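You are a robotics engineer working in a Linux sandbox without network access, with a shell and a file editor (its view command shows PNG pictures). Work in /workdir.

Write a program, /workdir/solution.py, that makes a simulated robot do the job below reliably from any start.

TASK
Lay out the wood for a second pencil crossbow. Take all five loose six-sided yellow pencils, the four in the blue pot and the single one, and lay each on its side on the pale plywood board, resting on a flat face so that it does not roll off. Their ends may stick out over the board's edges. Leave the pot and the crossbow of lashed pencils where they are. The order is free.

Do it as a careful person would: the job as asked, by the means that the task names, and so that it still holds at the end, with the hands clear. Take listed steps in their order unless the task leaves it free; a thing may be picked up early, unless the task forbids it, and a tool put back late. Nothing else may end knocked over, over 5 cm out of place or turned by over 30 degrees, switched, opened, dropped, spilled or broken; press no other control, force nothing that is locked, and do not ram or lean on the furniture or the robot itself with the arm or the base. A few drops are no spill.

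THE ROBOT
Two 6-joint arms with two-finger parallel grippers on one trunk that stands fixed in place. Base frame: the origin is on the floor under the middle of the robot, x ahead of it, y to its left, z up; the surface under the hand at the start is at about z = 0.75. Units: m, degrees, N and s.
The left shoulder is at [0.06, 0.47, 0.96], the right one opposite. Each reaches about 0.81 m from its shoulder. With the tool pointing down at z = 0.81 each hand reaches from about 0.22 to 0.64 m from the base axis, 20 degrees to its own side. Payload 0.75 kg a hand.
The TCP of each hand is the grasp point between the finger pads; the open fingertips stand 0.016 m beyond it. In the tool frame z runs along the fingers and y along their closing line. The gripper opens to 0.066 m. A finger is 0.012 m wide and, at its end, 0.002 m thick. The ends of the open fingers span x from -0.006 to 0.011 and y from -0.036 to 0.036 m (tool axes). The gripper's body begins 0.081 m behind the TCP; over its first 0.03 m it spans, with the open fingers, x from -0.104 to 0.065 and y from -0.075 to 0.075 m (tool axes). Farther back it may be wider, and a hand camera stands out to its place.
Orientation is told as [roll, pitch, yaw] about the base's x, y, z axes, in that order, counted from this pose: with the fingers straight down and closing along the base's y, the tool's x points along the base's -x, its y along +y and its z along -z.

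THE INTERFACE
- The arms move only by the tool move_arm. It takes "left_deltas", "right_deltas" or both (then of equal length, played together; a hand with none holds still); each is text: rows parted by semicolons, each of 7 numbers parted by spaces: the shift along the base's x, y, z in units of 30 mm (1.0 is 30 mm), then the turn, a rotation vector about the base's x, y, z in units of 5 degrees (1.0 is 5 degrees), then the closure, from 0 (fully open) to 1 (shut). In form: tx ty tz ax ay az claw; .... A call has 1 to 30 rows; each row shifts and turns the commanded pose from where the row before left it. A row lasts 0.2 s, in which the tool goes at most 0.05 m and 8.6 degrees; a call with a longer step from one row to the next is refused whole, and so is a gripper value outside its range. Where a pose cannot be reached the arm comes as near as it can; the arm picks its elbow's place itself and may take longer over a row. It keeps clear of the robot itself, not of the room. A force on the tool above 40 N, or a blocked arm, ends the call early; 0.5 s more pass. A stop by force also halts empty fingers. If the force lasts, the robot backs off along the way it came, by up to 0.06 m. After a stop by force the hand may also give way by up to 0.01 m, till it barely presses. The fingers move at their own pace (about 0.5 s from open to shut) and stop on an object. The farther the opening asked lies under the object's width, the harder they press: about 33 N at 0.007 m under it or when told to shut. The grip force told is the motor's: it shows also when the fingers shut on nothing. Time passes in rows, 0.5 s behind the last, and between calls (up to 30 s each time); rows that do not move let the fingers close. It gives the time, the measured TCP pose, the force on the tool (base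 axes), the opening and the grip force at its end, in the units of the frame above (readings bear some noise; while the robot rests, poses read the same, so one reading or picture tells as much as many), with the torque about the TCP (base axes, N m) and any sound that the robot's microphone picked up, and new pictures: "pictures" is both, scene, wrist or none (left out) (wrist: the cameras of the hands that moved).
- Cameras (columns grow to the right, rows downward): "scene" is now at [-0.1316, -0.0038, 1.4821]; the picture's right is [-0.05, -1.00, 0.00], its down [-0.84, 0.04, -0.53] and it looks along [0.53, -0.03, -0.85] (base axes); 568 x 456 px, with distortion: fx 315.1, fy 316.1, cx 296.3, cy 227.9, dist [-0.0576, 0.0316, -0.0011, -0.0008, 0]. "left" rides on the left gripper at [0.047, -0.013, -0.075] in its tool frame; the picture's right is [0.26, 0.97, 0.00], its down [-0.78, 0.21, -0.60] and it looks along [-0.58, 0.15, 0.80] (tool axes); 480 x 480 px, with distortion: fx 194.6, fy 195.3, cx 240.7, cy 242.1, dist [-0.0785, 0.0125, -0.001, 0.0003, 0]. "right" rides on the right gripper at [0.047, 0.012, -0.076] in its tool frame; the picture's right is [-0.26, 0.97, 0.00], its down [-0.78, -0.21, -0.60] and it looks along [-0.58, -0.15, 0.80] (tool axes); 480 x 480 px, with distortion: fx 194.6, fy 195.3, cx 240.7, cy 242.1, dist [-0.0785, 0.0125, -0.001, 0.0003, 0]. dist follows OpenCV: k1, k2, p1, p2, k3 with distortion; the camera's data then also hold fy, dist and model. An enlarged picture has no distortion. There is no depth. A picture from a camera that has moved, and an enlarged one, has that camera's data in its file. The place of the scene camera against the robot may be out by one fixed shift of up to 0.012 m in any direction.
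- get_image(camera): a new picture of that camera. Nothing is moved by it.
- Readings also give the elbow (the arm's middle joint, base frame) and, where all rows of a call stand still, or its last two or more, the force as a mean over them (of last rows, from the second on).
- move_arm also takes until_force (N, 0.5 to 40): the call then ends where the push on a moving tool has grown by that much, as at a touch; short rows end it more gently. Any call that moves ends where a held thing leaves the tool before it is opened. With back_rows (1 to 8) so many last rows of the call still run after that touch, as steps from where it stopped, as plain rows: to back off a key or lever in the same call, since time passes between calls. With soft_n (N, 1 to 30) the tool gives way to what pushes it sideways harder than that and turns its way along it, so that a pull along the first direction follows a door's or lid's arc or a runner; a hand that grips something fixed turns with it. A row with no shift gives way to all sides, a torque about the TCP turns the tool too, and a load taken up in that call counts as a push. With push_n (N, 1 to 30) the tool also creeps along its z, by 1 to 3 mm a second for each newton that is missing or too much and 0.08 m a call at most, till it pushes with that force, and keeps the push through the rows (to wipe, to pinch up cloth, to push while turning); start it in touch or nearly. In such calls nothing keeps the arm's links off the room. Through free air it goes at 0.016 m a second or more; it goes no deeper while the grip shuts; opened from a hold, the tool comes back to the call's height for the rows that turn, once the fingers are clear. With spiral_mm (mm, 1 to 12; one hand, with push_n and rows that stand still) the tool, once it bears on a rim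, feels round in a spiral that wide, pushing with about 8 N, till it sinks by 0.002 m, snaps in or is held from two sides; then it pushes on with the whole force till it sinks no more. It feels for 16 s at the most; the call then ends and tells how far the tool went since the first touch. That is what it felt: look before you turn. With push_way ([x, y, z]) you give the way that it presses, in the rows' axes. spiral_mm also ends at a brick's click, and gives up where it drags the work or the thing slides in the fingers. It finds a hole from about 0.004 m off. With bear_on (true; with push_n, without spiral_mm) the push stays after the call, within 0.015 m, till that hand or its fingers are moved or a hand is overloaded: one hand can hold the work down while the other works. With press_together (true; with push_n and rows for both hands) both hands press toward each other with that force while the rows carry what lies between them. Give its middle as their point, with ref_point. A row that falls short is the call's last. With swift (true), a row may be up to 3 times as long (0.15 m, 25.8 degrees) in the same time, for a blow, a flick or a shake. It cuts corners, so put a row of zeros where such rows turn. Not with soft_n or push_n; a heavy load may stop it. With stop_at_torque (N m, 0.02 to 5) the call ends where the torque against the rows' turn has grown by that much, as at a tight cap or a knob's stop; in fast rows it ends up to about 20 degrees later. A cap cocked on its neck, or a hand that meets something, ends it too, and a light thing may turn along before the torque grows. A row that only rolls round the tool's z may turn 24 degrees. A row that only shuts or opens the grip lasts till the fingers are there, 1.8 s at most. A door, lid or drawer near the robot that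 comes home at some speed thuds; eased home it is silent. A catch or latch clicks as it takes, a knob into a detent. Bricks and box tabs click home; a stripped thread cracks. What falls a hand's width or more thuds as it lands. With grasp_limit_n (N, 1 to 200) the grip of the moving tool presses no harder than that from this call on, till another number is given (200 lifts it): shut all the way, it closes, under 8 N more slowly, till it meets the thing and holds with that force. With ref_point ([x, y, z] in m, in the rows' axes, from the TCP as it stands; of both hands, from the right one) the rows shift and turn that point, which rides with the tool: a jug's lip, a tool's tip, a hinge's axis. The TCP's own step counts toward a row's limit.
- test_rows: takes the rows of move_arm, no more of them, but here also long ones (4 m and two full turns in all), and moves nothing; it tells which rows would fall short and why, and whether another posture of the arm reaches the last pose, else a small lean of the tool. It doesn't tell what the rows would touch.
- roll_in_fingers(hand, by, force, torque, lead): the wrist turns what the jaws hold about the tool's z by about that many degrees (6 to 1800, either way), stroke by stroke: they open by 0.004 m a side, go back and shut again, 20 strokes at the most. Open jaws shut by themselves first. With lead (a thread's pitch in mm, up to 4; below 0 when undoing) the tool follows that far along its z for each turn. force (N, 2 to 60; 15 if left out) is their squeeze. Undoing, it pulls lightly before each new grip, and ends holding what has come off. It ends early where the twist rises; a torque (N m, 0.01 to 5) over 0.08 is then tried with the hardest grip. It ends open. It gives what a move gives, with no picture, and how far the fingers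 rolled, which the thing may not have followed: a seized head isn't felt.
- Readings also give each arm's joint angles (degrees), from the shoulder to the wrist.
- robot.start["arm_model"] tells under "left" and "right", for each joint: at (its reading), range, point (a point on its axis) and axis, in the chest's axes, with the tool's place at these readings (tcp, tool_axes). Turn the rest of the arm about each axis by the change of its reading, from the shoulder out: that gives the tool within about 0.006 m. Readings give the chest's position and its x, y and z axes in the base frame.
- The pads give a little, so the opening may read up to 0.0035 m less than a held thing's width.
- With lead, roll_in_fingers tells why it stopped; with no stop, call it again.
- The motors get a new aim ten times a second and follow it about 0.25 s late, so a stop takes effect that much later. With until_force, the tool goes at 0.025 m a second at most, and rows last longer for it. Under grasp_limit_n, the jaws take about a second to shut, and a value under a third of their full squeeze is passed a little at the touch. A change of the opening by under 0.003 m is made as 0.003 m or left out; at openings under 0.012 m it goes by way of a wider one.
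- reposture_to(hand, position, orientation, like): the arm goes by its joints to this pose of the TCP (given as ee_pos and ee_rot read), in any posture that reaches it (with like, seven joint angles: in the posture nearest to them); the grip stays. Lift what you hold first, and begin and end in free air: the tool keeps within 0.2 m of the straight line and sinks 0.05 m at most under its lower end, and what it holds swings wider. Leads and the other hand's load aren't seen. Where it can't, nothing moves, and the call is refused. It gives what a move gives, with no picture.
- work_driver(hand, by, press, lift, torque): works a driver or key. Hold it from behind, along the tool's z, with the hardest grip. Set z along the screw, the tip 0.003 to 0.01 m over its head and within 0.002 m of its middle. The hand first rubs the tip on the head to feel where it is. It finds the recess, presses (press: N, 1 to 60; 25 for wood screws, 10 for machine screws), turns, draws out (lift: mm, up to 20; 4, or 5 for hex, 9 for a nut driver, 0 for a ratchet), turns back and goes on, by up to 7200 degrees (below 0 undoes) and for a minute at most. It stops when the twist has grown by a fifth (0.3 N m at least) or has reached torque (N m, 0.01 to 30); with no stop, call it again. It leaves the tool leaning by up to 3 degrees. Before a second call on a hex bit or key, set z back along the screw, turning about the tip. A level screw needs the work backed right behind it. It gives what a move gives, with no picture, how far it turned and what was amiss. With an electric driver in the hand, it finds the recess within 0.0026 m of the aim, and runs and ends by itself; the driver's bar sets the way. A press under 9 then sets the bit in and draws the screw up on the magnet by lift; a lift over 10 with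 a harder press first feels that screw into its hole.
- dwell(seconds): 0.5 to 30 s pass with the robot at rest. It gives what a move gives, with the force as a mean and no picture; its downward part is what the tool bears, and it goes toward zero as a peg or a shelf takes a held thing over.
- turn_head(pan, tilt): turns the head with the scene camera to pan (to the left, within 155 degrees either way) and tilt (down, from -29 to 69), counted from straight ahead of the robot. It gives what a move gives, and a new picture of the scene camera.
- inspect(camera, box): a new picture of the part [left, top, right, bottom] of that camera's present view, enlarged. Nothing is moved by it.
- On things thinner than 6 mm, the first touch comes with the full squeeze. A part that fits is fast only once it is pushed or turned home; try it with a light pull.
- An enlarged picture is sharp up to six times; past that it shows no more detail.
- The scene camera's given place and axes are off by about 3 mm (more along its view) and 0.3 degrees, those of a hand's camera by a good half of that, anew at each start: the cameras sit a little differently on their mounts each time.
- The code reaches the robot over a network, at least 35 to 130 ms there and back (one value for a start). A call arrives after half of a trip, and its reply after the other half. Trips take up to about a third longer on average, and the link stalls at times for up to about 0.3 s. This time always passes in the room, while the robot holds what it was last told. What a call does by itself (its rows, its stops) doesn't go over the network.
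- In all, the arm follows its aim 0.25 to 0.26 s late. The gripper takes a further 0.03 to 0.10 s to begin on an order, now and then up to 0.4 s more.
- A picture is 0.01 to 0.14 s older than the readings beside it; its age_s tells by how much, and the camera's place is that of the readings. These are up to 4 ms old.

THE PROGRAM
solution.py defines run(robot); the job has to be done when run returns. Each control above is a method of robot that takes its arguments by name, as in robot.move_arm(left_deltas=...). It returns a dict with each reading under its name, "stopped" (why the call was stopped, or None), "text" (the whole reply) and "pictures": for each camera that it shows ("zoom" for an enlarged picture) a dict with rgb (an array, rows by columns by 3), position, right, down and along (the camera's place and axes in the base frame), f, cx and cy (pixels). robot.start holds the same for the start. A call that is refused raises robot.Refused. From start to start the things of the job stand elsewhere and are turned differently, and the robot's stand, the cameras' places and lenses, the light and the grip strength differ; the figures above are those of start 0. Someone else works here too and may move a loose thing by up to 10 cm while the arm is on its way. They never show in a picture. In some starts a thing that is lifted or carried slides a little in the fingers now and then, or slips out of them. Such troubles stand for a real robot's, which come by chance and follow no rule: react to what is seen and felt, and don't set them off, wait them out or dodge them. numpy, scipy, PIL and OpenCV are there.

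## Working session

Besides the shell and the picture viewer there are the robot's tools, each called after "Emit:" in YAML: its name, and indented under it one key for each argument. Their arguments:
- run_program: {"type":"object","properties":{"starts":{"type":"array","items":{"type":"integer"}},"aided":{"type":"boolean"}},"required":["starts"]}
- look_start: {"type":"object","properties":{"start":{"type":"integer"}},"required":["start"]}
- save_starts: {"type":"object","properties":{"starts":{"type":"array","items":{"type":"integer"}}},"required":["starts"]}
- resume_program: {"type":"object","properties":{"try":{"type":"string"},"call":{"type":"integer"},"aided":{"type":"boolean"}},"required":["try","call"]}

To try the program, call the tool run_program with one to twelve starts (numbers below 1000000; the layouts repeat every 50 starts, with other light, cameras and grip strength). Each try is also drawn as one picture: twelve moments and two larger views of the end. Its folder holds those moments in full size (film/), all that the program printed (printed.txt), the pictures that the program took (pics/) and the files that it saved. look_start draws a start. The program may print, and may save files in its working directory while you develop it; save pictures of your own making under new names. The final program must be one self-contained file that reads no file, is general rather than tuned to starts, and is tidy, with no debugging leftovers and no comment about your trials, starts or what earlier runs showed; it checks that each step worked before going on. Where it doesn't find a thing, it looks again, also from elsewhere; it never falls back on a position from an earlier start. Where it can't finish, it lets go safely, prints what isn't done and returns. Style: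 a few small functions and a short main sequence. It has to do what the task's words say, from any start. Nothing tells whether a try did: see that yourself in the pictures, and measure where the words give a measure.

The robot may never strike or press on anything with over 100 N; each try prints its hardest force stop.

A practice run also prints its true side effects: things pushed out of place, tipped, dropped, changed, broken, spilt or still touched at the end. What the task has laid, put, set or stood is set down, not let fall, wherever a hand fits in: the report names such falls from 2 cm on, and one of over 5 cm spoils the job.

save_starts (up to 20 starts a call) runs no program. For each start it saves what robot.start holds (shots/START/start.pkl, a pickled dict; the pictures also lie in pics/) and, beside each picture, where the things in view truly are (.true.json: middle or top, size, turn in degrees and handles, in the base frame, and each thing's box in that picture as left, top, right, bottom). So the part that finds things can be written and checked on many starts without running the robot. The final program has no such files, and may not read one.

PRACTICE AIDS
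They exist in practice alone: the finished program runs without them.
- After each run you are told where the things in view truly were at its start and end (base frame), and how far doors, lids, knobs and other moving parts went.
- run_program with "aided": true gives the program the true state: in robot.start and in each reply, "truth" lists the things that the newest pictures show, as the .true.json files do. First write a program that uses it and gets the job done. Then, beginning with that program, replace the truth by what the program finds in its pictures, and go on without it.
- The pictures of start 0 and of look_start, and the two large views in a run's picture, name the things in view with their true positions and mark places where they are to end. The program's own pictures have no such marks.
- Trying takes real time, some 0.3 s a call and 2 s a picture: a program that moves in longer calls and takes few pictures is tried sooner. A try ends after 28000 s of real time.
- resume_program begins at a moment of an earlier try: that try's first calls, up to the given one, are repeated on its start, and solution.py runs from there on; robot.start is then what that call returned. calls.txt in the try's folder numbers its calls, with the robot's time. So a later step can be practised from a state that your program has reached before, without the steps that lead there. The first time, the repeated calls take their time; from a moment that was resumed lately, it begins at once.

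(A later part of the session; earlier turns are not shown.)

```bash
cd /workdir && sed -n 1,520p core.py
```

```text
"""Lay the five loose pencils side by side on the plywood board.

Both arms and the scene camera are first calibrated on the board's outline. Then, pencil by
pencil: survey the desk, locate a pencil from several hand-camera views, pick it, lay it down.
Lengths are in metres, angles in degrees.
"""
from collections import namedtuple
from itertools import product

import cv2
import numpy as np
from scipy import ndimage
from scipy.optimize import least_squares, minimize
from scipy.spatial.transform import Rotation

# The things of the job.
COUNT, LENGTH, RADIUS, EDGE_RADIUS = 5, 0.175, 0.0037, 0.0039
DESK, BOARD_TOP, BOARD_HALF = 0.75, 0.762, np.array([0.075, 0.055])
POT_RADIUS, POT_RIM = 0.037, 0.85
WORK_AREA = (0.16, 0.54, -0.46, 0.46)
SPACING = 0.019

# The robot.
UPPER_ARM, FOREARM, HAND, CRANK = 0.30585, 0.3, 0.1998, 11.227
JOINT_MIN = np.array([-60, -70, 38, -160, 15, -160])
JOINT_MAX = np.array([100, 66, 160, 160, 108, 160])
PARKED = np.array([0.0, -20, 110, 0, 90, 0])
TOOL_DOWN = np.diag([-1.0, 1, -1])
LINK_TO_TOOL = np.array([[0, 0, 1.0], [0, 1, 0], [-1, 0, 0]])
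PLATFORM_EDGE, PLATFORM_TOP, FAR_LIMIT = 0.175, 0.835, 0.58
WIDE, READY, LOOSE, SHUT = 0.066, 0.024, 0.014, 0.0
PINCH = np.array([0.002, 0, 0.0095])
UP = np.array([0, 0, 1.0])

# Spheres (x, y, z, radius) round the hand's bulky parts, in the tool frame, margin included.
HAND_BODY = np.array([(0, y, -0.095, 0.045) for y in (-0.048, 0, 0.048)]
                     + [(-0.08, y, -0.112, 0.042) for y in (-0.012, 0.012)]
                     + [(0.05, 0, -0.083, 0.032), (0, 0, -0.145, 0.05)])

Pencil = namedtuple("Pencil", "centre axis edge", defaults=[None])
Grasp = namedtuple("Grasp", "standoff grip lifted opening held cost")
Placing = namedtuple("Placing", "hover down spot cost")


class Mishap(Exception):
    """A step did not turn out as planned."""


# ---------------------------------------------------------------- geometry

def norm(v):
    return np.linalg.norm(v, axis=-1)


def unit(v):
    return v / (norm(v)[..., None] + 1e-12)


def euler(order, angles):
    return Rotation.from_euler(order, angles, degrees=True).as_matrix()


def turn(vector):
    return Rotation.from_rotvec(vector, degrees=True).as_matrix()


def turn_between(a, b):
    return Rotation.from_matrix(b @ a.T).as_rotvec(degrees=True)


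def along(pencil, count=2):
    """Points from one end of the pencil to the other."""
    return pencil.centre + np.linspace(-0.5, 0.5, count)[:, None] * LENGTH * pencil.axis


def upright(pencil):
    return pencil.axis[2] > 0.3


def distance_to(points, a, b):
    share = np.clip((points - a) @ (b - a) / ((b - a) @ (b - a)), 0, 1)
    return norm(points - a - share[..., None] * (b - a))


def gap(pencil, others):
    """Least distance from a pencil's axis to those of the others."""
    return min((distance_to(along(pencil, 60), *along(o)).min() for o in others), default=1.0)


def mismatch(a, b):
    """How far pencil a lies beside pencil b at the worst."""
    return distance_to(along(a, 5)[1:4], *along(b)).max()


def among(pencil, others, tolerance):
    return any(mismatch(pencil, other) < tolerance for other in others)


def without(pencils, *some):
    return [p for p in pencils if not any(p is other for other in some)]


def lies_under(a, b):
    steps = (along(b, 60)[:, None] - along(a, 60)).reshape(-1, 3)
    step = steps[norm(steps).argmin()]
    return norm(step) < 3 * RADIUS and step[2] > 0.003


def grid(x0, x1, y0, y1, heights, step):
    axes = np.arange(x0, x1, step), np.arange(y0, y1, step), heights
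    return np.stack(np.meshgrid(*axes, indexing="ij"), -1).squeeze().astype(np.float32)


def to_board(points, board):
    return (points - [board[0], board[1], 0]) @ euler("z", board[2])


def from_board(points, board):
    return points @ euler("z", board[2]).T + [board[0], board[1], 0]


def outside_board(points, board):
    """Signed distance from the outline of a board at (x, y, yaw)."""
    return (abs(to_board(points, board)[..., :2]) - BOARD_HALF).max(-1)


# ---------------------------------------------------------------- seeing

def camera_axes(picture):
    return np.column_stack([picture["right"], picture["down"], picture["along"]])


class View:
    """A picture with its camera's pose. Hues count from tint, the board's colour in that camera."""

    def __init__(self, picture, position, axes, tint):
        self.picture, self.position, self.axes = picture, position, axes
        self.rgb = cv2.GaussianBlur(picture["rgb"].astype(np.float32), (0, 0), 0.7) + 4
        r, g, b = np.moveaxis(np.log(self.rgb / tint), -1, 0)
        warmth = (r + g) / 2 - b
        self.pale, self.warm = self.rgb.min(-1), self.rgb / tint @ [0.5, 0.5, -1]
        self.blue = np.clip((b - r - 0.4) / 0.3, 0, 1)
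        self.yellow = np.clip((warmth - 0.12) / 0.24, 0, 1) * (abs(r - g - 0.07) < 0.13) * (g > -1.9)

    def pixels(self, points):
        pic = self.picture
        x, y, z = np.moveaxis((points - self.position) @ self.axes, -1, 0)
        x, y = x / np.maximum(z, 1e-3), y / np.maximum(z, 1e-3)
        k1, k2, p1, p2, _ = pic.get("dist", np.zeros(5))
        rr = np.minimum(x * x + y * y, 4)
        scale = 1 + rr * (k1 + rr * k2) + 2 * (p1 * y + p2 * x)
        return (pic["cx"] + pic["f"] * (x * scale + p2 * rr),
                pic["cy"] + pic.get("fy", pic["f"]) * (y * scale + p1 * rr))

    def sample(self, image, points):
        return ndimage.map_coordinates(image, self.pixels(points)[::-1], order=1)

    def shows(self, points, slack=RADIUS):
        """Whether there is yellow, however faint in a highlight, along a straight run of points."""
        across = unit(np.cross(points[-1] - points[0], points[0] - self.position))
        band = points + np.linspace(-slack, slack, 7)[:, None, None] * across
        return (self.sample(self.yellow, band).max(0) > 0.15).mean() > 0.75

    def cast(self, points, height):
        """Where the sight lines through the points meet a level plane."""
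        rays = points - self.position
        return self.position + rays * (height - self.position[2]) / rays[..., 2:]


def best_fit(score, guess, steps):
    simplex = guess + np.vstack([np.zeros(len(steps)), np.diag(steps)])
    return minimize(lambda x: -score(x), guess, method="Nelder-Mead",
                    options={"initial_simplex": simplex, "maxfev": 200}).x


def board_face(board):
    (a, b), step = BOARD_HALF, 0.002
    return from_board(grid(step / 2 - a, a, step / 2 - b, b, BOARD_TOP, step), board)


def find_board(view):
    """(x, y, yaw) of the palest board-sized patch of the desk, or None."""
    desk = grid(*WORK_AREA, BOARD_TOP, 0.004)
    pale = view.sample(view.pale, desk)
    dark = 1.5 * np.median(pale)
    evidence = np.maximum(view.pale - dark, 0)
    x, y, _ = desk[ndimage.maximum_position(ndimage.gaussian_filter(np.maximum(pale - dark, 0), 11))]

    def score(board):
        return view.sample(evidence, board_face(board)).mean()

    fits = [best_fit(score, np.array([x, y, yaw]), [0.01, 0.01, 15]) for yaw in (0, 60, 120)]
    board = max(fits, key=score)
    return board if (view.sample(view.pale, board_face(board)) > dark).mean() > 0.3 else None


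def board_has_moved(view, board):
    """Whether a hand camera shows wood outside the board's last known outline, or desk inside it."""
    (x, y, _), reach, step = board, 0.16, 0.003
    plane = grid(x - reach, x + reach, y - reach, y + reach, BOARD_TOP, step)
    pale, outside = view.sample(view.pale, plane), outside_board(plane, board)
    pale = pale / max(np.percentile(pale[outside < 0], 90), 1) * (view.sample(view.yellow, plane) < 0.15)
    patches, _ = ndimage.label(ndimage.binary_opening(pale > 0.75))
    wood = np.isin(patches, patches[outside < 0]) & (patches > 0)
    above_fingers = view.pixels(plane)[1] < 0.4 * len(view.pale)
    desk = ndimage.binary_opening((0 < pale) & (pale < 0.5) & above_fingers)
    return (wood & (outside > 0.008) | desk & (outside < -0.008)).sum() * step ** 2 > 0.0005


def find_pot(view):
    """The middle of the blue pot's foot, or None."""
    desk = grid(*WORK_AREA, (DESK + POT_RIM) / 2, 0.002)
    x, y, z = desk[ndimage.maximum_position(ndimage.gaussian_filter(view.sample(view.blue, desk), 16))]
    outline = desk[distance_to(desk, *view.cast(np.array([[x, y, DESK + 0.012], [x, y, POT_RIM]]), z)) < POT_RADIUS]
    dx, dy = best_fit(lambda d: view.sample(view.blue, outline + [*d, 0]).mean(), np.zeros(2), [0.01, 0.01])
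    return np.array([x + dx, y + dy, DESK]) if view.sample(view.blue, outline + [dx, dy, 0]).mean() > 0.25 else None


def strongest_line(points, weights):
    """The two ends of the best supported unbroken straight run of points."""
    def beside(cloud, centre, axis):
        return norm(np.cross(cloud - centre, axis))

    rng = np.random.default_rng(0)
    some = rng.permutation(len(points))[:1500]
    lines = [(a, unit(b - a)) for a, b in rng.choice(points, (600, 2)) if 0.01 < norm(b - a) < LENGTH]
    if not lines:
        return points[0], points[0] + 0.001
    centre, axis = max(lines, key=lambda line: weights[some] @ (beside(points[some], *line) < RADIUS))
    for _ in range(4):
        near = np.flatnonzero(beside(points, centre, axis) < 1.5 * RADIUS)
        near = near[np.argsort(points[near] @ axis)]
        near = max(np.split(near, 1 + np.flatnonzero(np.diff(points[near] @ axis) > 0.03)), key=len)
        centre = np.average(points[near], axis=0, weights=weights[near])
        spread = points[near] - centre
        axis = np.linalg.eigh(spread.T * weights[near] @ spread)[1][:, -1]
    first, last = np.percentile(spread @ axis, [1, 99])
    return centre + (first - 0.001) * axis, centre + (last + 0.001) * axis


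def find_pencils(views, points):
    """The pencils among those points that look yellow in all views, or in all but one."""
    spare = min(1, len(views) - 1)
    yellow = np.empty((len(points), 0))
    for view in views:
        yellow = np.column_stack([yellow, view.sample(view.yellow, points)])
        keep = (yellow < 0.5).sum(1) <= spare
        points, yellow = points[keep], yellow[keep]
    weights, unclaimed, found = (yellow + 0.2).prod(1), yellow >= 0.5, []
    for _ in range(3 * COUNT):
        left = unclaimed.sum(1) > spare
        if left.sum() < 40:
            break
        low, high = sorted(strongest_line(points[left], weights[left]), key=lambda end: end[2])
        axis, seen = unit(high - low), norm(high - low)
        solid = seen > 0.05 and (distance_to(points[left], low, high) < RADIUS).sum() > 1500 * seen
        unclaimed[distance_to(points, low, high) < 1.5 * RADIUS] = False
        if not solid:
            continue
        found.append(Pencil(high - axis * (LENGTH if axis[2] > 0.3 else seen) / 2, axis))
        for i, view in enumerate(views):
            rays = [unit(p - view.position) for p in (points, low, high)]
            sight = unit(rays[1] + rays[2])
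            apart = distance_to(*(ray / (ray @ sight)[..., None] for ray in rays))
            unclaimed[:, i] &= apart * norm(high - view.position) > 1.5 * RADIUS
    return found


def refine(pencil, views):
    """Fit a pencil to the middle of its streak, wherever a view shows that apart from others."""
    shares, offsets = np.linspace(-0.5, 0.5, 25), np.linspace(-0.008, 0.008, 33)
    for _ in range(4):
        slopes, misses = [0.1 * np.eye(6)], [np.zeros(6)]
        for view in views:
            across = unit(np.cross(pencil.axis, pencil.centre - view.position))
            cuts = along(pencil, len(shares))[:, None] + offsets[:, None] * across
            warm = view.sample(view.warm, cuts)
            peak = np.maximum(warm - np.maximum(warm.max(1, keepdims=True) / 2, 0.03), 0)
            clear = (peak.max(1) > 0) & (peak[:, [0, -1]].max(1) == 0) & (view.sample(view.yellow, cuts).max(1) > 0.5)
            slopes.append(np.kron(np.column_stack([np.ones(clear.sum()), shares[clear]]), across))
            misses.append(peak[clear] @ offsets / peak[clear].sum(1))
        slopes, misses = np.vstack(slopes), np.concatenate(misses)
        step = least_squares(lambda x: slopes @ x - misses, np.zeros(6), loss="soft_l1", f_scale=0.0005).x
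        pencil = Pencil(pencil.centre + step[:3], unit(pencil.axis + step[3:] / LENGTH))
    return pencil


def grounded(pencil):
    """The pencil brought to rest on the desk, the board or the pot's floor, if it is that near."""
    heights = along(pencil)[:, 2]
    if upright(pencil):
        rise = np.clip(DESK + 0.005 - heights[0], -0.01, 0.03)
        return Pencil(pencil.centre + pencil.axis * rise / pencil.axis[2], pencil.axis)
    for level in DESK + RADIUS, BOARD_TOP + RADIUS:
        if abs(heights - level).max() < 0.004:
            return Pencil(np.array([*pencil.centre[:2], level]), unit(pencil.axis * [1, 1, 0]))
    return pencil


def is_real(pencil, views, pot):
    """Whether the pencil rests on something, and shows in each view where the pot doesn't hide it."""
    points = along(pencil, 44)[2:-2]
    for view in views:
        hidden = np.any([(points[:, 2] < z) & (norm((view.cast(points, z) - pot)[:, :2]) < POT_RADIUS + 0.004)
                         for z in np.linspace(DESK, POT_RIM, 8)], axis=0)
        end_on = abs(unit(points[-1] - view.position) @ pencil.axis) > 0.97
        if not end_on and hidden.mean() < 0.85 and not view.shows(points[~hidden]):
            return False
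    at_pot = norm((points - pot)[:, :2]).min() < POT_RADIUS + 0.012
    return points[:, 2].min() > DESK - 0.008 and (at_pot or points[:, 2].max() < BOARD_TOP + 0.035)


def find_edge(view, middle, axis):
    """The way from a pencil's axis to one of its six edges, from a close view round middle; or None."""
    across = unit(np.cross(axis, view.position - middle))
    toward = np.cross(across, axis)
    nearness = RADIUS / ((view.position - middle) @ toward)
    stations, offsets = np.linspace(-0.007, 0.007, 40)[:, None, None], np.arange(-0.013, 0.013, 0.0001)
    strips = [middle + stations * (axis + skew * across) + offsets[:, None] * across
              for skew in np.linspace(-0.15, 0.15, 31)]
    colours = [np.log([view.sample(view.rgb[..., c], strip).mean(0) + 4 for c in range(3)]) for strip in strips]
    contrasts = [norm(ndimage.gaussian_filter1d(colour, 1, order=1).T) for colour in colours]
    sharpest = np.argmax([contrast @ contrast for contrast in contrasts])
    contrast, yellow = contrasts[sharpest], view.sample(view.yellow, strips[sharpest]).mean(0) > 0.15
    filled, fits = ndimage.uniform_filter1d(yellow * 1.0, 70), []
    for angle in range(0, 60, 2):
        turns = np.radians(angle + np.arange(-120, 120, 60))
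        lines = np.sort(EDGE_RADIUS * np.sin(turns) / (1 - nearness * np.cos(turns)))
        sides = np.interp(offsets + lines[[0, -1], None], offsets, ndimage.gaussian_filter1d(contrast, 1.5))
        ridges = np.interp(offsets + lines[abs(lines) < 0.7 * RADIUS, None], offsets, contrast)
        fits.append(((sides.prod(0) * ridges.sum(0) * filled ** 3 * (filled > 0.4)).max(), angle))
    score, angle = max(fits)
    return turn(angle * axis) @ toward if score > 0 else None


def cant(edge):
    """How far a level pencil with such an edge is turned from lying on a face, 0 to 30 degrees."""
    return 0 if edge is None else abs((np.degrees(np.arcsin(edge[2])) + 30) % 60 - 30)


def board_outline(view, board):
    """Sight lines, in camera axes, to the outline of the pale patch near the board; its colour."""
    (x, y, _), reach = board, 0.16
    plane = grid(x - reach, x + reach, y - reach, y + reach, BOARD_TOP, 0.0005)
    red = view.sample(view.rgb[..., 0], plane)
    mask = ((red > 0.68 * np.percentile(red, 95)) * 255).astype(np.uint8)
    mask = cv2.morphologyEx(mask, cv2.MORPH_OPEN, cv2.getStructuringElement(cv2.MORPH_ELLIPSE, (21, 21)))
    contours = cv2.findContours(mask, cv2.RETR_EXTERNAL, cv2.CHAIN_APPROX_NONE)[0]
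    if not contours:
        raise Mishap("the board is not in the picture")
    columns, rows = max(contours, key=cv2.contourArea)[::8, 0].T
    inside = plane[mask > 0][::20]
    tint = [np.median(view.sample(view.rgb[..., c], inside)) for c in range(3)]
    return unit(plane[rows, columns] - view.position) @ view.axes, np.array(tint)


class Head:
    """The scene camera. error holds the shift and the turn that correct its given pose."""
    SPREAD = np.array([0.008] * 3 + [0.3] * 3)

    def __init__(self, robot):
        self.robot, self.error, self.tint = robot, np.zeros(6), np.array([190, 195, 165])
        self.pan = self.box = None

    def face(self, pan):
        """Turn the head, and frame the work area."""
        if pan != self.pan:
            picture = self.robot.turn_head(pan=pan, tilt=57)["pictures"]["scene"]
            corners = np.array(list(product(WORK_AREA[:2], WORK_AREA[2:], [DESK])))
            pixels = np.transpose(View(picture, *self.camera(picture, self.error), self.tint).pixels(corners))
            pixels = np.clip(pixels, 0, picture["rgb"].shape[1::-1]).astype(int)
            self.pan, self.box = pan, pixels.min(0).tolist() + pixels.max(0).tolist()

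    @staticmethod
    def camera(picture, error):
        return picture["position"] + error[:3], turn(error[3:]) @ camera_axes(picture)

    def look(self):
        picture = self.robot.inspect(camera="scene", box=self.box)["pictures"]["zoom"]
        return View(picture, *self.camera(picture, self.error), self.tint)


# ---------------------------------------------------------------- moving

class Arm:
    """One arm, moved along paths of joint angles.

    error holds six joint offsets (true minus read) and the hand camera's shift and turn.
    """
    SPREAD = np.array([0.7, 0.7, 0.7, 4, 2, 4] + [0.002] * 3 + [0.2] * 3)

    def __init__(self, robot, name):
        self.robot, self.name, self.side = robot, name, 1 if name == "right" else -1
        start = robot.start
        self.shoulder = np.add(start["chest position"], start["arm_model"][name]["point"][1])
        self.error, self.tint = np.zeros(12), np.array([190, 195, 165])
        self.heading, self.trim = np.zeros(6), np.zeros(6)
        self.opening, self.held, self.parked = WIDE, None, False
        self.read(start)
        self.command = self.aim(self.joints)
        place, axes = self.pose(self.reading)
        picture = start["pictures"][name]
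        self.mount = axes.T @ (picture["position"] - place), axes.T @ camera_axes(picture)

    def links(self, q):
        """Elbow, wrist and tool axes for joint angles q."""
        elbow = self.shoulder + UPPER_ARM * euler("ZY", [self.side * q[0], q[1] + CRANK])[:, 2]
        forearm = euler("ZY", [self.side * q[0], q[1] + q[2] - 90])
        axes = forearm @ euler("XYX", [self.side * q[3], q[4], self.side * q[5]]) @ LINK_TO_TOOL
        return elbow, elbow + FOREARM * forearm[:, 0], axes

    def pose(self, q):
        _, wrist, axes = self.links(q)
        return wrist + HAND * axes[:, 2], axes

    def solve(self, place, axes):
        """Joint angles for a tool pose, with the arm stretched out if it is too far."""
        reach = place - HAND * axes[:, 2] - self.shoulder
        span = min(norm(reach), UPPER_ARM + FOREARM - 1e-6)
        swing, rise = np.degrees([np.arctan2(reach[1], reach[0]), np.arcsin(unit(reach)[2])])
        upper, fore = (np.degrees(np.arccos((a * a + span * span - b * b) / (2 * a * span)))
                       for a, b in ((UPPER_ARM, FOREARM), (FOREARM, UPPER_ARM)))
        m = euler("ZY", [swing, fore - rise]).T @ axes @ LINK_TO_TOOL.T
        roll, bend, spin = np.degrees([np.arctan2(m[1, 0], -m[2, 0]), np.arccos(np.clip(m[0, 0], -1, 1)),
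                                       np.arctan2(m[0, 1], m[0, 2])])
        return np.array([self.side * swing, 90 - rise - upper - CRANK, upper + fore + CRANK,
                         self.side * roll, bend, self.side * spin])

    def camera(self, picture, error):
        place, axes = self.pose(picture["joints"] + error[:6])
        return place + axes @ (self.mount[0] + error[6:9]), axes @ turn(error[9:]) @ self.mount[1]

    @property
    def joints(self):
        return self.reading + self.error[:6]

    @property
    def holding(self):
        return self.opening == SHUT and 0.002 < self.width < 0.0095

    def check_hold(self):
        if not self.holding:
            raise Mishap(f"the {self.name} hand does not hold a pencil")

    def read(self, reply):
        axes = euler("xyz", reply[self.name + "_ee_rot"]) @ TOOL_DOWN
        self.reading = self.solve(np.array(reply[self.name + "_ee_pos"]), axes)
        self.width = reply[self.name + "_opening"]

    def aim(self, q):
        """The pose to command so that the joints come to rest at q despite sag and friction."""
        reach = norm((self.links(q)[1] - self.shoulder)[:2])
        sag = np.array([0, 2.92 * reach, 0.35, 0, 0, 0])
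        friction = np.array([0.14, 0.26 + 1.75 * reach, 0.38, 0.19, 0.19, 0.2])
        return self.pose(q - self.error[:6] - sag + friction * self.heading + self.trim)

    def follow(self, path):
        """Go through the joint angles of path, one a row."""
        rows, before, self.parked = [], self.joints, False
        for q in path:
            self.heading = np.where(abs(q - before) > 0.02, np.sign(q - before), self.heading)
            place, axes = self.aim(q)
            step = [*(place - self.command[0]) / 0.03, *turn_between(self.command[1], axes) / 5]
            rows.append(" ".join(f"{x:.5f}" for x in [*step, 1 - self.opening / WIDE]))
            self.command, before = (place, axes), q
        for first in range(0, len(rows), 30):
            self.send(rows[first:first + 30])
        if abs(self.joints - path[-1]).max() > 4:
            raise Mishap(f"the {self.name} arm did not arrive")

    def send(self, rows, pictures="none"):
        reply = self.robot.move_arm(**{self.name + "_deltas": ";".join(rows)}, pictures=pictures)
        self.read(reply)
        if reply["stopped"]:
            raise Mishap(f"the {self.name} arm stopped: {reply['stopped']}")
        return reply

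    def glide(self, goal, step=0.008):
        """Move the tool in a straight line to its pose at the joint angles goal."""
        (p0, r0), (p1, r1) = self.pose(self.joints), self.pose(goal)
        twist = turn_between(r0, r1)
        shares = np.linspace(0, 1, 2 + int(max(norm(p1 - p0) / step, norm(twist) / 4)))[1:]
        self.follow([self.solve(p0 + s * (p1 - p0), turn(s * twist) @ r0) for s in shares])

    def settle(self, goal):
        """Take out what is left between the reading and the goal."""
        for _ in range(3):
            if norm(self.pose(goal)[0] - self.pose(self.joints)[0]) < 0.0015:
                break
            short = goal - self.joints
            self.trim += np.where(short * self.heading > 0, 0.7 * short, 0)
            self.follow([goal])

    def close_in(self, goal):
        """Settle in free air just short of the goal, then go the rest gently."""
        share = min(0.008 / norm(self.pose(goal)[0] - self.pose(self.joints)[0]), 1)
        near = goal + share * (self.joints - goal)
        self.glide(near)
        self.settle(near)
        self.glide(goal, 0.003)

    def set_opening(self, opening, pictures="none"):
        self.opening = opening
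        return self.send([f"0 0 0 0 0 0 {1 - opening / WIDE:.5f}"], pictures)

    def look(self):
        picture = dict(self.set_opening(self.opening, "wrist")["pictures"][self.name], joints=self.reading)
        return View(picture, *self.camera(picture, self.error), self.tint)

    def look_at_edge(self, held, q):
        """find_edge, in the base frame, for a pencil that is or was held so at the joint angles q."""
        place, axes = self.pose(q)
        middle = place + axes @ (held.centre + held.axis * (0.019 - held.centre[0]) / held.axis[0])
        view = self.look()
        u, v = np.clip(view.pixels(middle), 40, np.array(view.pale.shape[::-1]) - 40).astype(int).tolist()
        picture = self.robot.inspect(camera=self.name, box=[u - 40, v - 40, u + 40, v + 40])["pictures"]["zoom"]
        return find_edge(View(picture, view.position, view.axes, self.tint), middle, axes @ held.axis)

    def anchor(self):
        """Command the parked posture outright, so that the rows that follow start from a known pose."""
```

```bash
cd /workdir && sed -n 519,990p core.py
```

```text
    def anchor(self):
        """Command the parked posture outright, so that the rows that follow start from a known pose."""
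        place, axes = self.aim(PARKED)
        angles = Rotation.from_matrix(axes @ TOOL_DOWN).as_euler("xyz", degrees=True)
        self.read(self.robot.reposture_to(hand=self.name, position=place.tolist(), orientation=angles.tolist(),
                                          like=np.insert(PARKED, 2, 0).tolist()))
        self.command, self.parked = (place, axes), True

    def back_off(self):
        """Take up from where a broken-off move has left the arm, and get clear."""
        if self.holding:
            self.set_opening(SHUT)
        else:
            self.held = None
            self.set_opening(min(max(self.width + 0.008, LOOSE), WIDE))
        self.command = self.aim(self.joints)
        place, axes = self.pose(self.joints)
        goal = self.solve(place + 0.03 * (UP if self.held else -axes[:, 2]), axes)
        if in_range(goal):
            self.glide(goal)


def in_range(*postures):
    return all((JOINT_MIN <= q).all() and (q <= JOINT_MAX).all() for q in postures)


def strain(q):
    """A cost that grows as joints near their limits."""
    return (np.maximum(1 - np.minimum(q - JOINT_MIN, JOINT_MAX - q) / 25, 0) ** 2).sum()


def finger_spheres(opening):
    shape = [(-0.002, 0.001, 0.013, 0.003), (0.006, 0.001, 0.013, 0.003), (0.002, 0.003, 0.002, 0.007),
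             (0.002, 0.005, -0.014, 0.013), (0, 0.009, -0.036, 0.021), (0, 0.012, -0.062, 0.032)]
    return np.array([(x, side * (opening / 2 + y), z, r) for x, y, z, r in shape for side in (-1, 1)])


def clearance(arm, q, obstacles, opening, held=None):
    """Least distance from the arm at q, and a pencil it holds, to the room and to capsules."""
    elbow, wrist, axes = arm.links(q)
    spheres = [HAND_BODY, finger_spheres(opening)]
    if held:
        spheres.append(np.column_stack([along(held, 20), np.full(20, RADIUS)]))
    spheres = np.vstack(spheres)
    centres = np.vstack([wrist + (spheres[:, :3] + [0, 0, HAND]) @ axes.T, np.linspace(wrist, elbow, 7)[:4]])
    radii = np.append(spheres[:, 3], [0.052] * 4)
    x, _, z = centres.T
    room = [z - np.where(radii > 0.03, BOARD_TOP + 0.005, DESK - 0.005), FAR_LIMIT - x,
            np.hypot(np.maximum(x - PLATFORM_EDGE, 0), np.maximum(z - PLATFORM_TOP, 0))]
    return (np.min(room + [distance_to(centres, a, b) - r for a, b, r in obstacles], axis=0) - radii).min()


def route(arm, start, goal, obstacles):
    """A clear path of joint angles; the shoulder raises the arm on the way as far as needed."""
    def room(q):
        return clearance(arm, q, obstacles, arm.opening, arm.held)

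    def leg(a, b):
        (p0, r0), (p1, r1) = arm.pose(a), arm.pose(b)
        turned = abs(b - a)
        rows = max(turned[:3].sum() / 3.5, (turned[[0, 3, 4, 5]].sum() + abs((b - a)[1:3].sum())) / 7.5)
        shares = np.cumsum([0.3, 0.7] + [1] * int(max(rows - 1, 0)) + [0.7, 0.3])
        return [a + s * (b - a) for s in shares / shares[-1]] if rows > 0 else []

    wanted, tried = min(0.025, 0.8 * room(start), 0.8 * room(goal)), []
    for lifts in sorted(product((0, 8, 18, 32), repeat=2), key=sum):
        a, b = (q - [0, lift, 0, 0, 0, 0] for q, lift in zip((start, goal), lifts))
        path = leg(start, a) + leg(a, b) + leg(b, goal)
        shortfall = sum(max(wanted - room(q), 0) for q in path)
        if shortfall == 0:
            return path
        tried.append((shortfall, path))
    return min(tried, key=lambda t: t[0])[1]


def travel(arm, goal, obstacles):
    arm.trim = np.zeros(6)
    arm.follow(route(arm, arm.joints, goal, obstacles))


# ---------------------------------------------------------------- planning

def viewpoints(arm, target, eyes, obstacles, count, spin_weight):
    """Postures whose hand camera sees the target, clear of the fingers, apart from each other and the eyes."""
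    options = []
    for bearing, tilt, spin in product(range(0, 360, 30), (12, 26, 40, 52), range(0, 360, 45)):
        axes = euler("ZYZ", [bearing, tilt, spin]) @ TOOL_DOWN
        q = arm.solve(target - axes @ [0.03, 0, 0.19], axes)
        if in_range(q) and clearance(arm, q, obstacles, WIDE) > 0.025:
            options.append((q, np.append(axes[:, 2], spin_weight * np.radians(q[3:]))))
    if len(options) < count:
        raise Mishap(f"the {arm.name} hand cannot look at {target.round(2)}")

    def merit(option):
        apart = min(norm(option[1] - other[1]) for other in chosen)
        return min(apart, 0.75 + 2 * spin_weight) - abs(option[0] - chosen[-1][0]).sum() / 1000

    chosen = [(arm.joints, np.append(unit(target - eye), np.zeros(3))) for eye in eyes]
    for _ in range(count):
        chosen.append(max(options, key=merit))
    return [q for q, _ in chosen[-count:]]


def tool_pose(held, pencil, roll, floor, opening):
    """The tool's pose that puts held (tool frame) on pencil, the fingertips not under floor.

    roll turns the tool about the pencil, counted from the steepest approach.
    """
    def frame(axis, toward):
        side = unit(np.cross(toward, axis))
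        return np.column_stack([axis, side, np.cross(axis, side)])

    axes = turn(roll * pencil.axis) @ frame(pencil.axis, -UP) @ frame(held.axis, UP).T
    place = pencil.centre - axes @ held.centre
    tips = np.array(list(product((-0.005, 0.008), (-opening / 2 - 0.001, opening / 2 + 0.001), [0.016])))
    return place + UP * max(floor - (place + tips @ axes.T)[:, 2].min(), 0), axes


def holds(offsets):
    """Ways to hold a pencil (in the tool frame) at offsets from its middle, each with a cost."""
    for offset, slant, way in product(offsets, (0, 15, 30), (1, -1)):
        axis = euler("y", way * slant * (np.sign(offset) or 1)) @ [way, 0, 0]
        yield Pencil(PINCH - offset * axis, axis), (slant / 40) ** 2 + 8 * abs(offset)


def placings(arm, held, spot, obstacles):
    """The ways in which the arm can lay the held pencil on spot."""
    for way, roll in product((1, -1), range(-32, 33, 8)):
        floor = spot.centre[2] - RADIUS + 0.0005
        place, axes = tool_pose(held, Pencil(spot.centre, way * spot.axis), roll, floor, LOOSE)
        down, hover = arm.solve(place, axes), arm.solve(place + 0.025 * (UP - axes[:, 2]), axes)
        if in_range(down, hover) and min(clearance(arm, q, obstacles, LOOSE, held) for q in (down, hover)) > 0:
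            tipped = 0 if held.edge is None else cant(axes @ held.edge)
            yield Placing(hover, down, spot, (roll / 18) ** 2 + (tipped / 8) ** 2 + strain(down))


def grasps(arm, held, pencil, lift, obstacles):
    """The ways in which the arm can take pencil so that it is held as given."""
    for roll in range(0, 360, 15) if upright(pencil) else (0, -12, 12):
        place, axes = tool_pose(held, pencil, roll, along(pencil)[:, 2].min() - RADIUS - 0.001, SHUT)
        postures = [arm.solve(p, axes) for p in (place - 0.045 * axes[:, 2], place, place + lift)]
        if not in_range(*postures):
            continue
        actual = Pencil(axes.T @ (pencil.centre - place), held.axis)
        cost = max(map(strain, postures)) + (0 if upright(pencil) else abs(roll) / 8)
        for opening, least in (READY, 0), (LOOSE, 0 if upright(pencil) else -2 * RADIUS):
            room = min(clearance(arm, q, obstacles, opening) for q in np.linspace(*postures[:2], 3))
            if room > least:
                tight = 600 * (READY - opening) + 0.01 / (max(room, 0) + 0.002) - 1000 * min(room, 0)
                yield Grasp(*postures, opening, actual, cost + tight)
                break


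def cheapest(options):
    return min(options, key=lambda option: option.cost, default=None)


def plan_grasp(arm, pencil, lift, spot, obstacles):
    """The best grasp from which the arm can go on to lay the pencil on spot, or None."""
    options = []
    for held, cost in holds([0.055] if upright(pencil) else [0, -0.03, 0.03, -0.06, 0.06]):
        placing = cheapest(placings(arm, held, spot, obstacles))
        for grasp in grasps(arm, held, pencil, lift, obstacles) if placing else ():
            way = abs(placing.hover - grasp.lifted).sum() / 400
            options.append(grasp._replace(cost=grasp.cost + cost + placing.cost + way))
    return cheapest(options)


# ---------------------------------------------------------------- the job

class Job:
    """What is known of the desk, and the steps of the work."""

    def __init__(self, robot):
        self.arms = [Arm(robot, "left"), Arm(robot, "right")]
        self.head = Head(robot)
        self.board = self.pot = self.scene = self.row_turn = None
        self.potted = None               # pencils in the pot; None while that is unknown
        self.laid, self.strays = [], []  # lying pencils: done, and still to be laid
        self.tried = []                  # what was looked at from where since the last success
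        self.refused, self.mishaps = robot.Refused, 0
        self.calibrated = self.done = False

    def holder(self):
        return next((arm for arm in self.arms if arm.holding), None)

    def on_board(self, pencil):
        return outside_board(pencil.centre, self.board) < -0.006

    def nearest_arms(self, point):
        return sorted(self.arms, key=lambda arm: norm(arm.shoulder - point))

    def obstacles(self, apart_from=None):
        """Capsules (end, end, radius) round the arms' bases, the pot and the pencils."""
        found = [(arm.shoulder - 0.12 * UP, arm.shoulder - 0.03 * UP, 0.09) for arm in self.arms]
        if self.pot is None:
            return found + [((DESK - 101) * UP, (DESK - 100) * UP, 100 + LENGTH)]  # a pencil may stand anywhere
        for angle in range(0, 360, 30):
            foot = self.pot + euler("z", angle)[:, 0] * (POT_RADIUS - 0.005)
            found.append((foot, foot + (POT_RIM - DESK - 0.005) * UP, 0.01))
        if self.potted is None:
            found.append((self.pot + 0.1 * UP, self.pot + 0.13 * UP, 0.075))
        return found + [(*along(p), RADIUS + 0.004 * p.axis[2]) for p in self.others(apart_from)]

    def others(self, pencil):
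        return without(self.laid + self.strays + (self.potted or []), pencil)

    def make_way(self, working=None):
        """Park the arms that have nothing to do."""
        for arm in self.arms:
            if arm is not working and not arm.parked:
                travel(arm, PARKED, self.obstacles())
                arm.anchor()

    def look_round(self, arm, target, count, spin_weight=0.0):
        self.make_way(arm)
        arm.opening = WIDE
        views, eyes = [], [self.scene.position] + [eye for aim, eye in self.tried if norm(aim - target) < 0.03]
        for q in viewpoints(arm, target, eyes, self.obstacles(), count, spin_weight):
            travel(arm, q, self.obstacles())
            views.append(arm.look())
        self.tried.append((target, views[0].position))
        return views

    def locate(self):
        """Find the board and the pot with the scene camera. Laid pencils go along with the board."""
        for pan in (0, 25, -25):
            self.head.face(pan)
            self.scene = self.head.look()
            board, pot = find_board(self.scene), find_pot(self.scene)
            if board is not None and pot is not None:
                break
        else:
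            raise Mishap("the board or the pot is not to be seen")
        if self.board is not None:
            board[2] -= 180 * round((board[2] - self.board[2]) / 180)
            self.laid = [Pencil(from_board(to_board(p.centre, self.board), board),
                                euler("z", board[2] - self.board[2]) @ p.axis) for p in self.laid]
        self.board, self.pot = board, pot

    def calibrate(self):
        """Fit the errors of both arms and of the scene camera to views of the board's outline."""
        self.locate()
        middle = np.array([*self.board[:2], BOARD_TOP])
        shots = [(arm, view) for arm in self.arms for view in self.look_round(arm, middle, 5, 0.4)]
        self.make_way()
        shots.append((self.head, self.head.look()))
        outlines = [board_outline(view, self.board) for _, view in shots]
        cameras = self.arms + [self.head]
        spread = np.concatenate([camera.SPREAD for camera in cameras] + [[0.03, 0.03, 5]])

        def unpack(x):
            *errors, shift = np.split(x * spread, np.cumsum([len(c.SPREAD) for c in cameras]))
            return dict(zip(cameras, errors)), self.board + shift

        def misses(x):
            errors, board = unpack(x)
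            for (camera, view), (rays, _) in zip(shots, outlines):
                position, axes = camera.camera(view.picture, errors[camera])
                rays = rays @ axes.T
                yield outside_board(position + rays * (BOARD_TOP - position[2]) / rays[:, 2:], board)

        x = np.zeros(len(spread))
        for scale in (0.02, 0.003, 0.0007):
            x = least_squares(lambda x: np.append(np.arctan(np.concatenate(list(misses(x))) / scale), x), x).x
        if max(np.median(abs(miss)) for miss in misses(x)) > 0.0012:
            raise Mishap("the views of the board do not agree")
        for camera, error in unpack(x)[0].items():
            camera.error = error
            camera.tint = np.median([o[1] for shot, o in zip(shots, outlines) if shot[0] is camera], axis=0)
        self.calibrated = True

    def scan(self, arm, target):
        """The pencils round target, from three views of the hand camera and the scene camera's."""
        (x, y, _), reach = target, 0.11
        space = grid(x - reach, x + reach, y - reach, y + reach, np.arange(DESK - 0.004, DESK + 0.19, 0.002), 0.002)
        space = space[(norm(space[..., :2] - self.pot[:2]) > POT_RADIUS) | (space[..., 2] > POT_RIM - 0.01)]
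        views = self.look_round(arm, target, 3) + [self.scene]
        found = [grounded(refine(pencil, views)) for pencil in find_pencils(views, space)]
        found = [p for p in found if is_real(p, views if upright(p) else views[:-1], self.pot)]
        return [p for i, p in enumerate(found) if not among(p, found[:i], 0.005)]

    def lying(self, view):
        """The pencils that one view shows lying on the desk or the board."""
        plane = grid(*WORK_AREA, BOARD_TOP + RADIUS, 0.0015).reshape(-1, 3)
        for pencil in self.potted:
            plane = plane[distance_to(plane, *view.cast(along(pencil), BOARD_TOP + RADIUS)) > 0.012]
        return find_pencils([view], plane)

    def survey(self):
        """Find what stands in the pot, and sort the lying pencils into laid ones and strays."""
        self.locate()
        if not self.holder():
            self.potted = None
            found = self.scan(self.nearest_arms(self.pot)[0], self.pot + 0.13 * UP)
            self.potted = [p for p in found if along(p)[:, 2].max() > POT_RIM - 0.02]
        lying = self.lying(self.scene)
        flat = [p for p in lying if self.on_board(p) and gap(p, without(lying, p)) > RADIUS]
        set_down, self.laid = self.laid, []
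        for spot in set_down:
            flat.sort(key=lambda p: mismatch(p, spot))
            if flat and mismatch(flat[0], spot) < 0.014:
                self.laid.append(flat.pop(0))
            elif self.on_board(spot) and gap(spot, lying) > 0.012 and self.scene.shows(along(spot, 20)[5:-5]):
                self.laid.append(spot)
        strays = sorted(without(lying, *self.laid), key=lambda p: outside_board(p.centre, self.board))
        self.strays, self.done = strays[:COUNT - len(self.laid)], len(self.laid) == COUNT

    def search(self):
        """Look for a missing pencil with the hand cameras."""
        for y, x in product((-0.3, -0.1, 0.1, 0.3), (0.26, 0.42)):
            target = np.array([x, y, DESK + 0.05])
            seen = self.lying(*self.look_round(self.nearest_arms(target)[0], target, 1))
            self.strays = [p for p in seen if not among(p, self.laid, 0.014)]
            if self.strays:
                return
        raise Mishap("a pencil is nowhere to be seen")

    def row(self, yaw):
        """Five places side by side on the board, the one farthest from the pot's arm first."""
        axis, across, _ = euler("z", self.board[2] + yaw).T
        middle = np.array([*self.board[:2], BOARD_TOP + RADIUS])
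        across *= np.sign(across @ (self.nearest_arms(self.pot)[0].shoulder - middle))
        return [Pencil(middle + SPACING * (i - (COUNT - 1) / 2) * across, axis) for i in range(COUNT)]

    def row_cost(self, yaw):
        arm, obstacles = self.nearest_arms(self.pot)[0], self.obstacles()
        return max(min((cost + placing.cost for held, cost in holds([0.055])
                        for placing in placings(arm, held, spot, obstacles)), default=100)
                   for spot in self.row(yaw)[1::3]) + yaw / 90

    def free_spots(self, pencil=None):
        """Free places on the board; after them places on the desk that both arms reach."""
        if self.row_turn is None or not self.laid:
            self.row_turn = min((0, 90), key=self.row_cost)
        others = self.others(pencil)
        for least, spot in product((0.016, 0.012), self.row(self.row_turn)):
            nudged = (Pencil(spot.centre + d * np.cross(UP, spot.axis), spot.axis)
                      for d in (0, -0.002, 0.002, -0.004, 0.004, -0.006, 0.006))
            yield from [s for s in nudged if gap(s, others) > least][:1]
        for x, y in product((0.3, 0.36), (0, -0.06, 0.06, -0.12, 0.12, -0.2, 0.2)):
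            spot = Pencil(np.array([x, y, DESK + RADIUS]), np.array([1.0, 0, 0]))
            if gap(spot, others) > 0.025 and outside_board(along(spot, 20), self.board).min() > 0.02:
                yield spot

    def way_out(self, pencil):
        """The shift that lifts a pencil free: out of the pot without dragging on its wall."""
        foot = along(pencil)[0]
        if not upright(pencil) or norm((foot - self.pot)[:2]) > POT_RADIUS + 0.005:
            return 0.05 * UP
        at_rim = foot + pencil.axis * (POT_RIM - foot[2]) / pencil.axis[2]
        return (at_rim - foot) * [0.4, 0.4, 0] + (POT_RIM - DESK + 0.02) * UP

    def choose(self, pencils):
        """An arm, one of the pencils and a grasp from which it can be laid down."""
        plans = []
        for pencil in pencils:
            obstacles, lift = self.obstacles(pencil), self.way_out(pencil)
            buried = any(lies_under(pencil, other) for other in without(pencils, pencil))
            for spot, arm in product(self.free_spots(pencil), self.nearest_arms(pencil.centre)):
                grasp = plan_grasp(arm, pencil, lift, spot, obstacles)
                if grasp:
                    plans.append((grasp.cost + 10 * buried - 5 * self.on_board(spot), arm, pencil, grasp))
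                    break
        if not plans:
            raise Mishap("no pencil can be reached")
        return sorted(plans, key=lambda plan: plan[0])[self.mishaps // 2 % len(plans)][1:]

    def examine(self, stray):
        """The exact poses of a stray pencil and of the strays that touch it, from close by."""
        found = self.scan(self.nearest_arms(stray.centre)[0], stray.centre)
        heap, exact = [p for p in self.strays if gap(p, [stray]) < 3 * RADIUS], []
        for pencil in heap:
            found.sort(key=lambda p: mismatch(pencil, p))
            if found and mismatch(pencil, found[0]) < 0.04 and not among(found[0], self.laid, 0.005):
                exact.append(found.pop(0))
        if not exact:
            raise Mishap("the pencil is no longer where it was seen")
        self.strays = without(self.strays, *heap) + exact
        return exact

    def next_pencils(self):
        """The pencils to choose from: strays before the pot, but others after each mishap."""
        if not self.strays and not self.potted:
            self.search()
        index = self.mishaps % (len(self.strays) + bool(self.potted))
        return self.examine(self.strays[index]) if index < len(self.strays) else self.potted

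    def pick(self, arm, pencil, grasp):
        self.make_way(arm)
        arm.opening = grasp.opening
        travel(arm, grasp.standoff, self.obstacles())
        view = arm.look()
        pinched = pencil.centre + pencil.axis * ((PINCH - grasp.held.centre) @ grasp.held.axis)
        if not view.shows(pinched + np.linspace(-0.02, 0.02, 15)[:, None] * pencil.axis, 0.002):
            raise Mishap("the pencil is not in front of the fingers")
        arm.close_in(grasp.grip)
        place, axes = arm.pose(arm.joints)
        arm.held = Pencil(axes.T @ (pencil.centre - place) * [1, 0, 1], unit(axes.T @ pencil.axis * [1, 0, 1]))
        arm.set_opening(SHUT)
        arm.check_hold()
        self.strays, self.potted = without(self.strays, pencil), without(self.potted, pencil)
        arm.glide(grasp.lifted, 0.012)
        edge = arm.look_at_edge(arm.held, arm.joints)
        arm.check_hold()
        if edge is not None:
            arm.held = arm.held._replace(edge=edge @ arm.pose(arm.joints)[1])

    def lay(self, arm):
        obstacles = self.obstacles()
        options = (cheapest(placings(arm, arm.held, spot, obstacles)) for spot in self.free_spots())
        placing = next(filter(None, options), None)
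        if placing is None:
            raise Mishap("there is no place to lay the pencil")
        travel(arm, placing.hover, obstacles)
        if self.mishaps < 3 and board_has_moved(arm.look(), self.board):
            raise Mishap("the board has been moved")
        arm.close_in(placing.down)
        arm.check_hold()
        held, released = arm.held, arm.joints
        arm.set_opening(LOOSE)
        arm.held = None
        arm.glide(placing.hover, 0.005)
        if cant(arm.look_at_edge(held, released)) > 15:
            raise Mishap("the pencil has not come to rest on a face")
        self.laid.append(placing.spot)

    def lay_next(self):
        self.make_way()
        if not self.calibrated:
            self.calibrate()
        self.survey()
        if not self.done:
            if not self.holder():
                self.pick(*self.choose(self.next_pencils()))
            self.lay(self.holder())

    def wind_up(self):
        if self.holder():
            self.lay(self.holder())
        self.make_way()

    def attempt(self, step):
        """Do a step and tell whether it worked. After one that did not, the arms get clear first."""
        try:
            for arm in self.arms:
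                if self.mishaps and not arm.parked:
                    arm.back_off()
            step()
            self.mishaps, self.tried = 0, []
        except (Mishap, self.refused) as mishap:
            print(mishap)
            self.mishaps += 1
        return not self.mishaps


def run(robot):
    job = Job(robot)
    for _ in range(5 * COUNT):
        job.attempt(job.lay_next)
        if job.done or job.mishaps > 5:
            break
    if not any(job.attempt(job.wind_up) for _ in range(3)):
        print("Not done: the hands are not clear.")
    if job.done:
        print("All five pencils lie on the board.")
    else:
        print(f"Not done: {len(job.laid)} of the five pencils have been laid on the board.")
```

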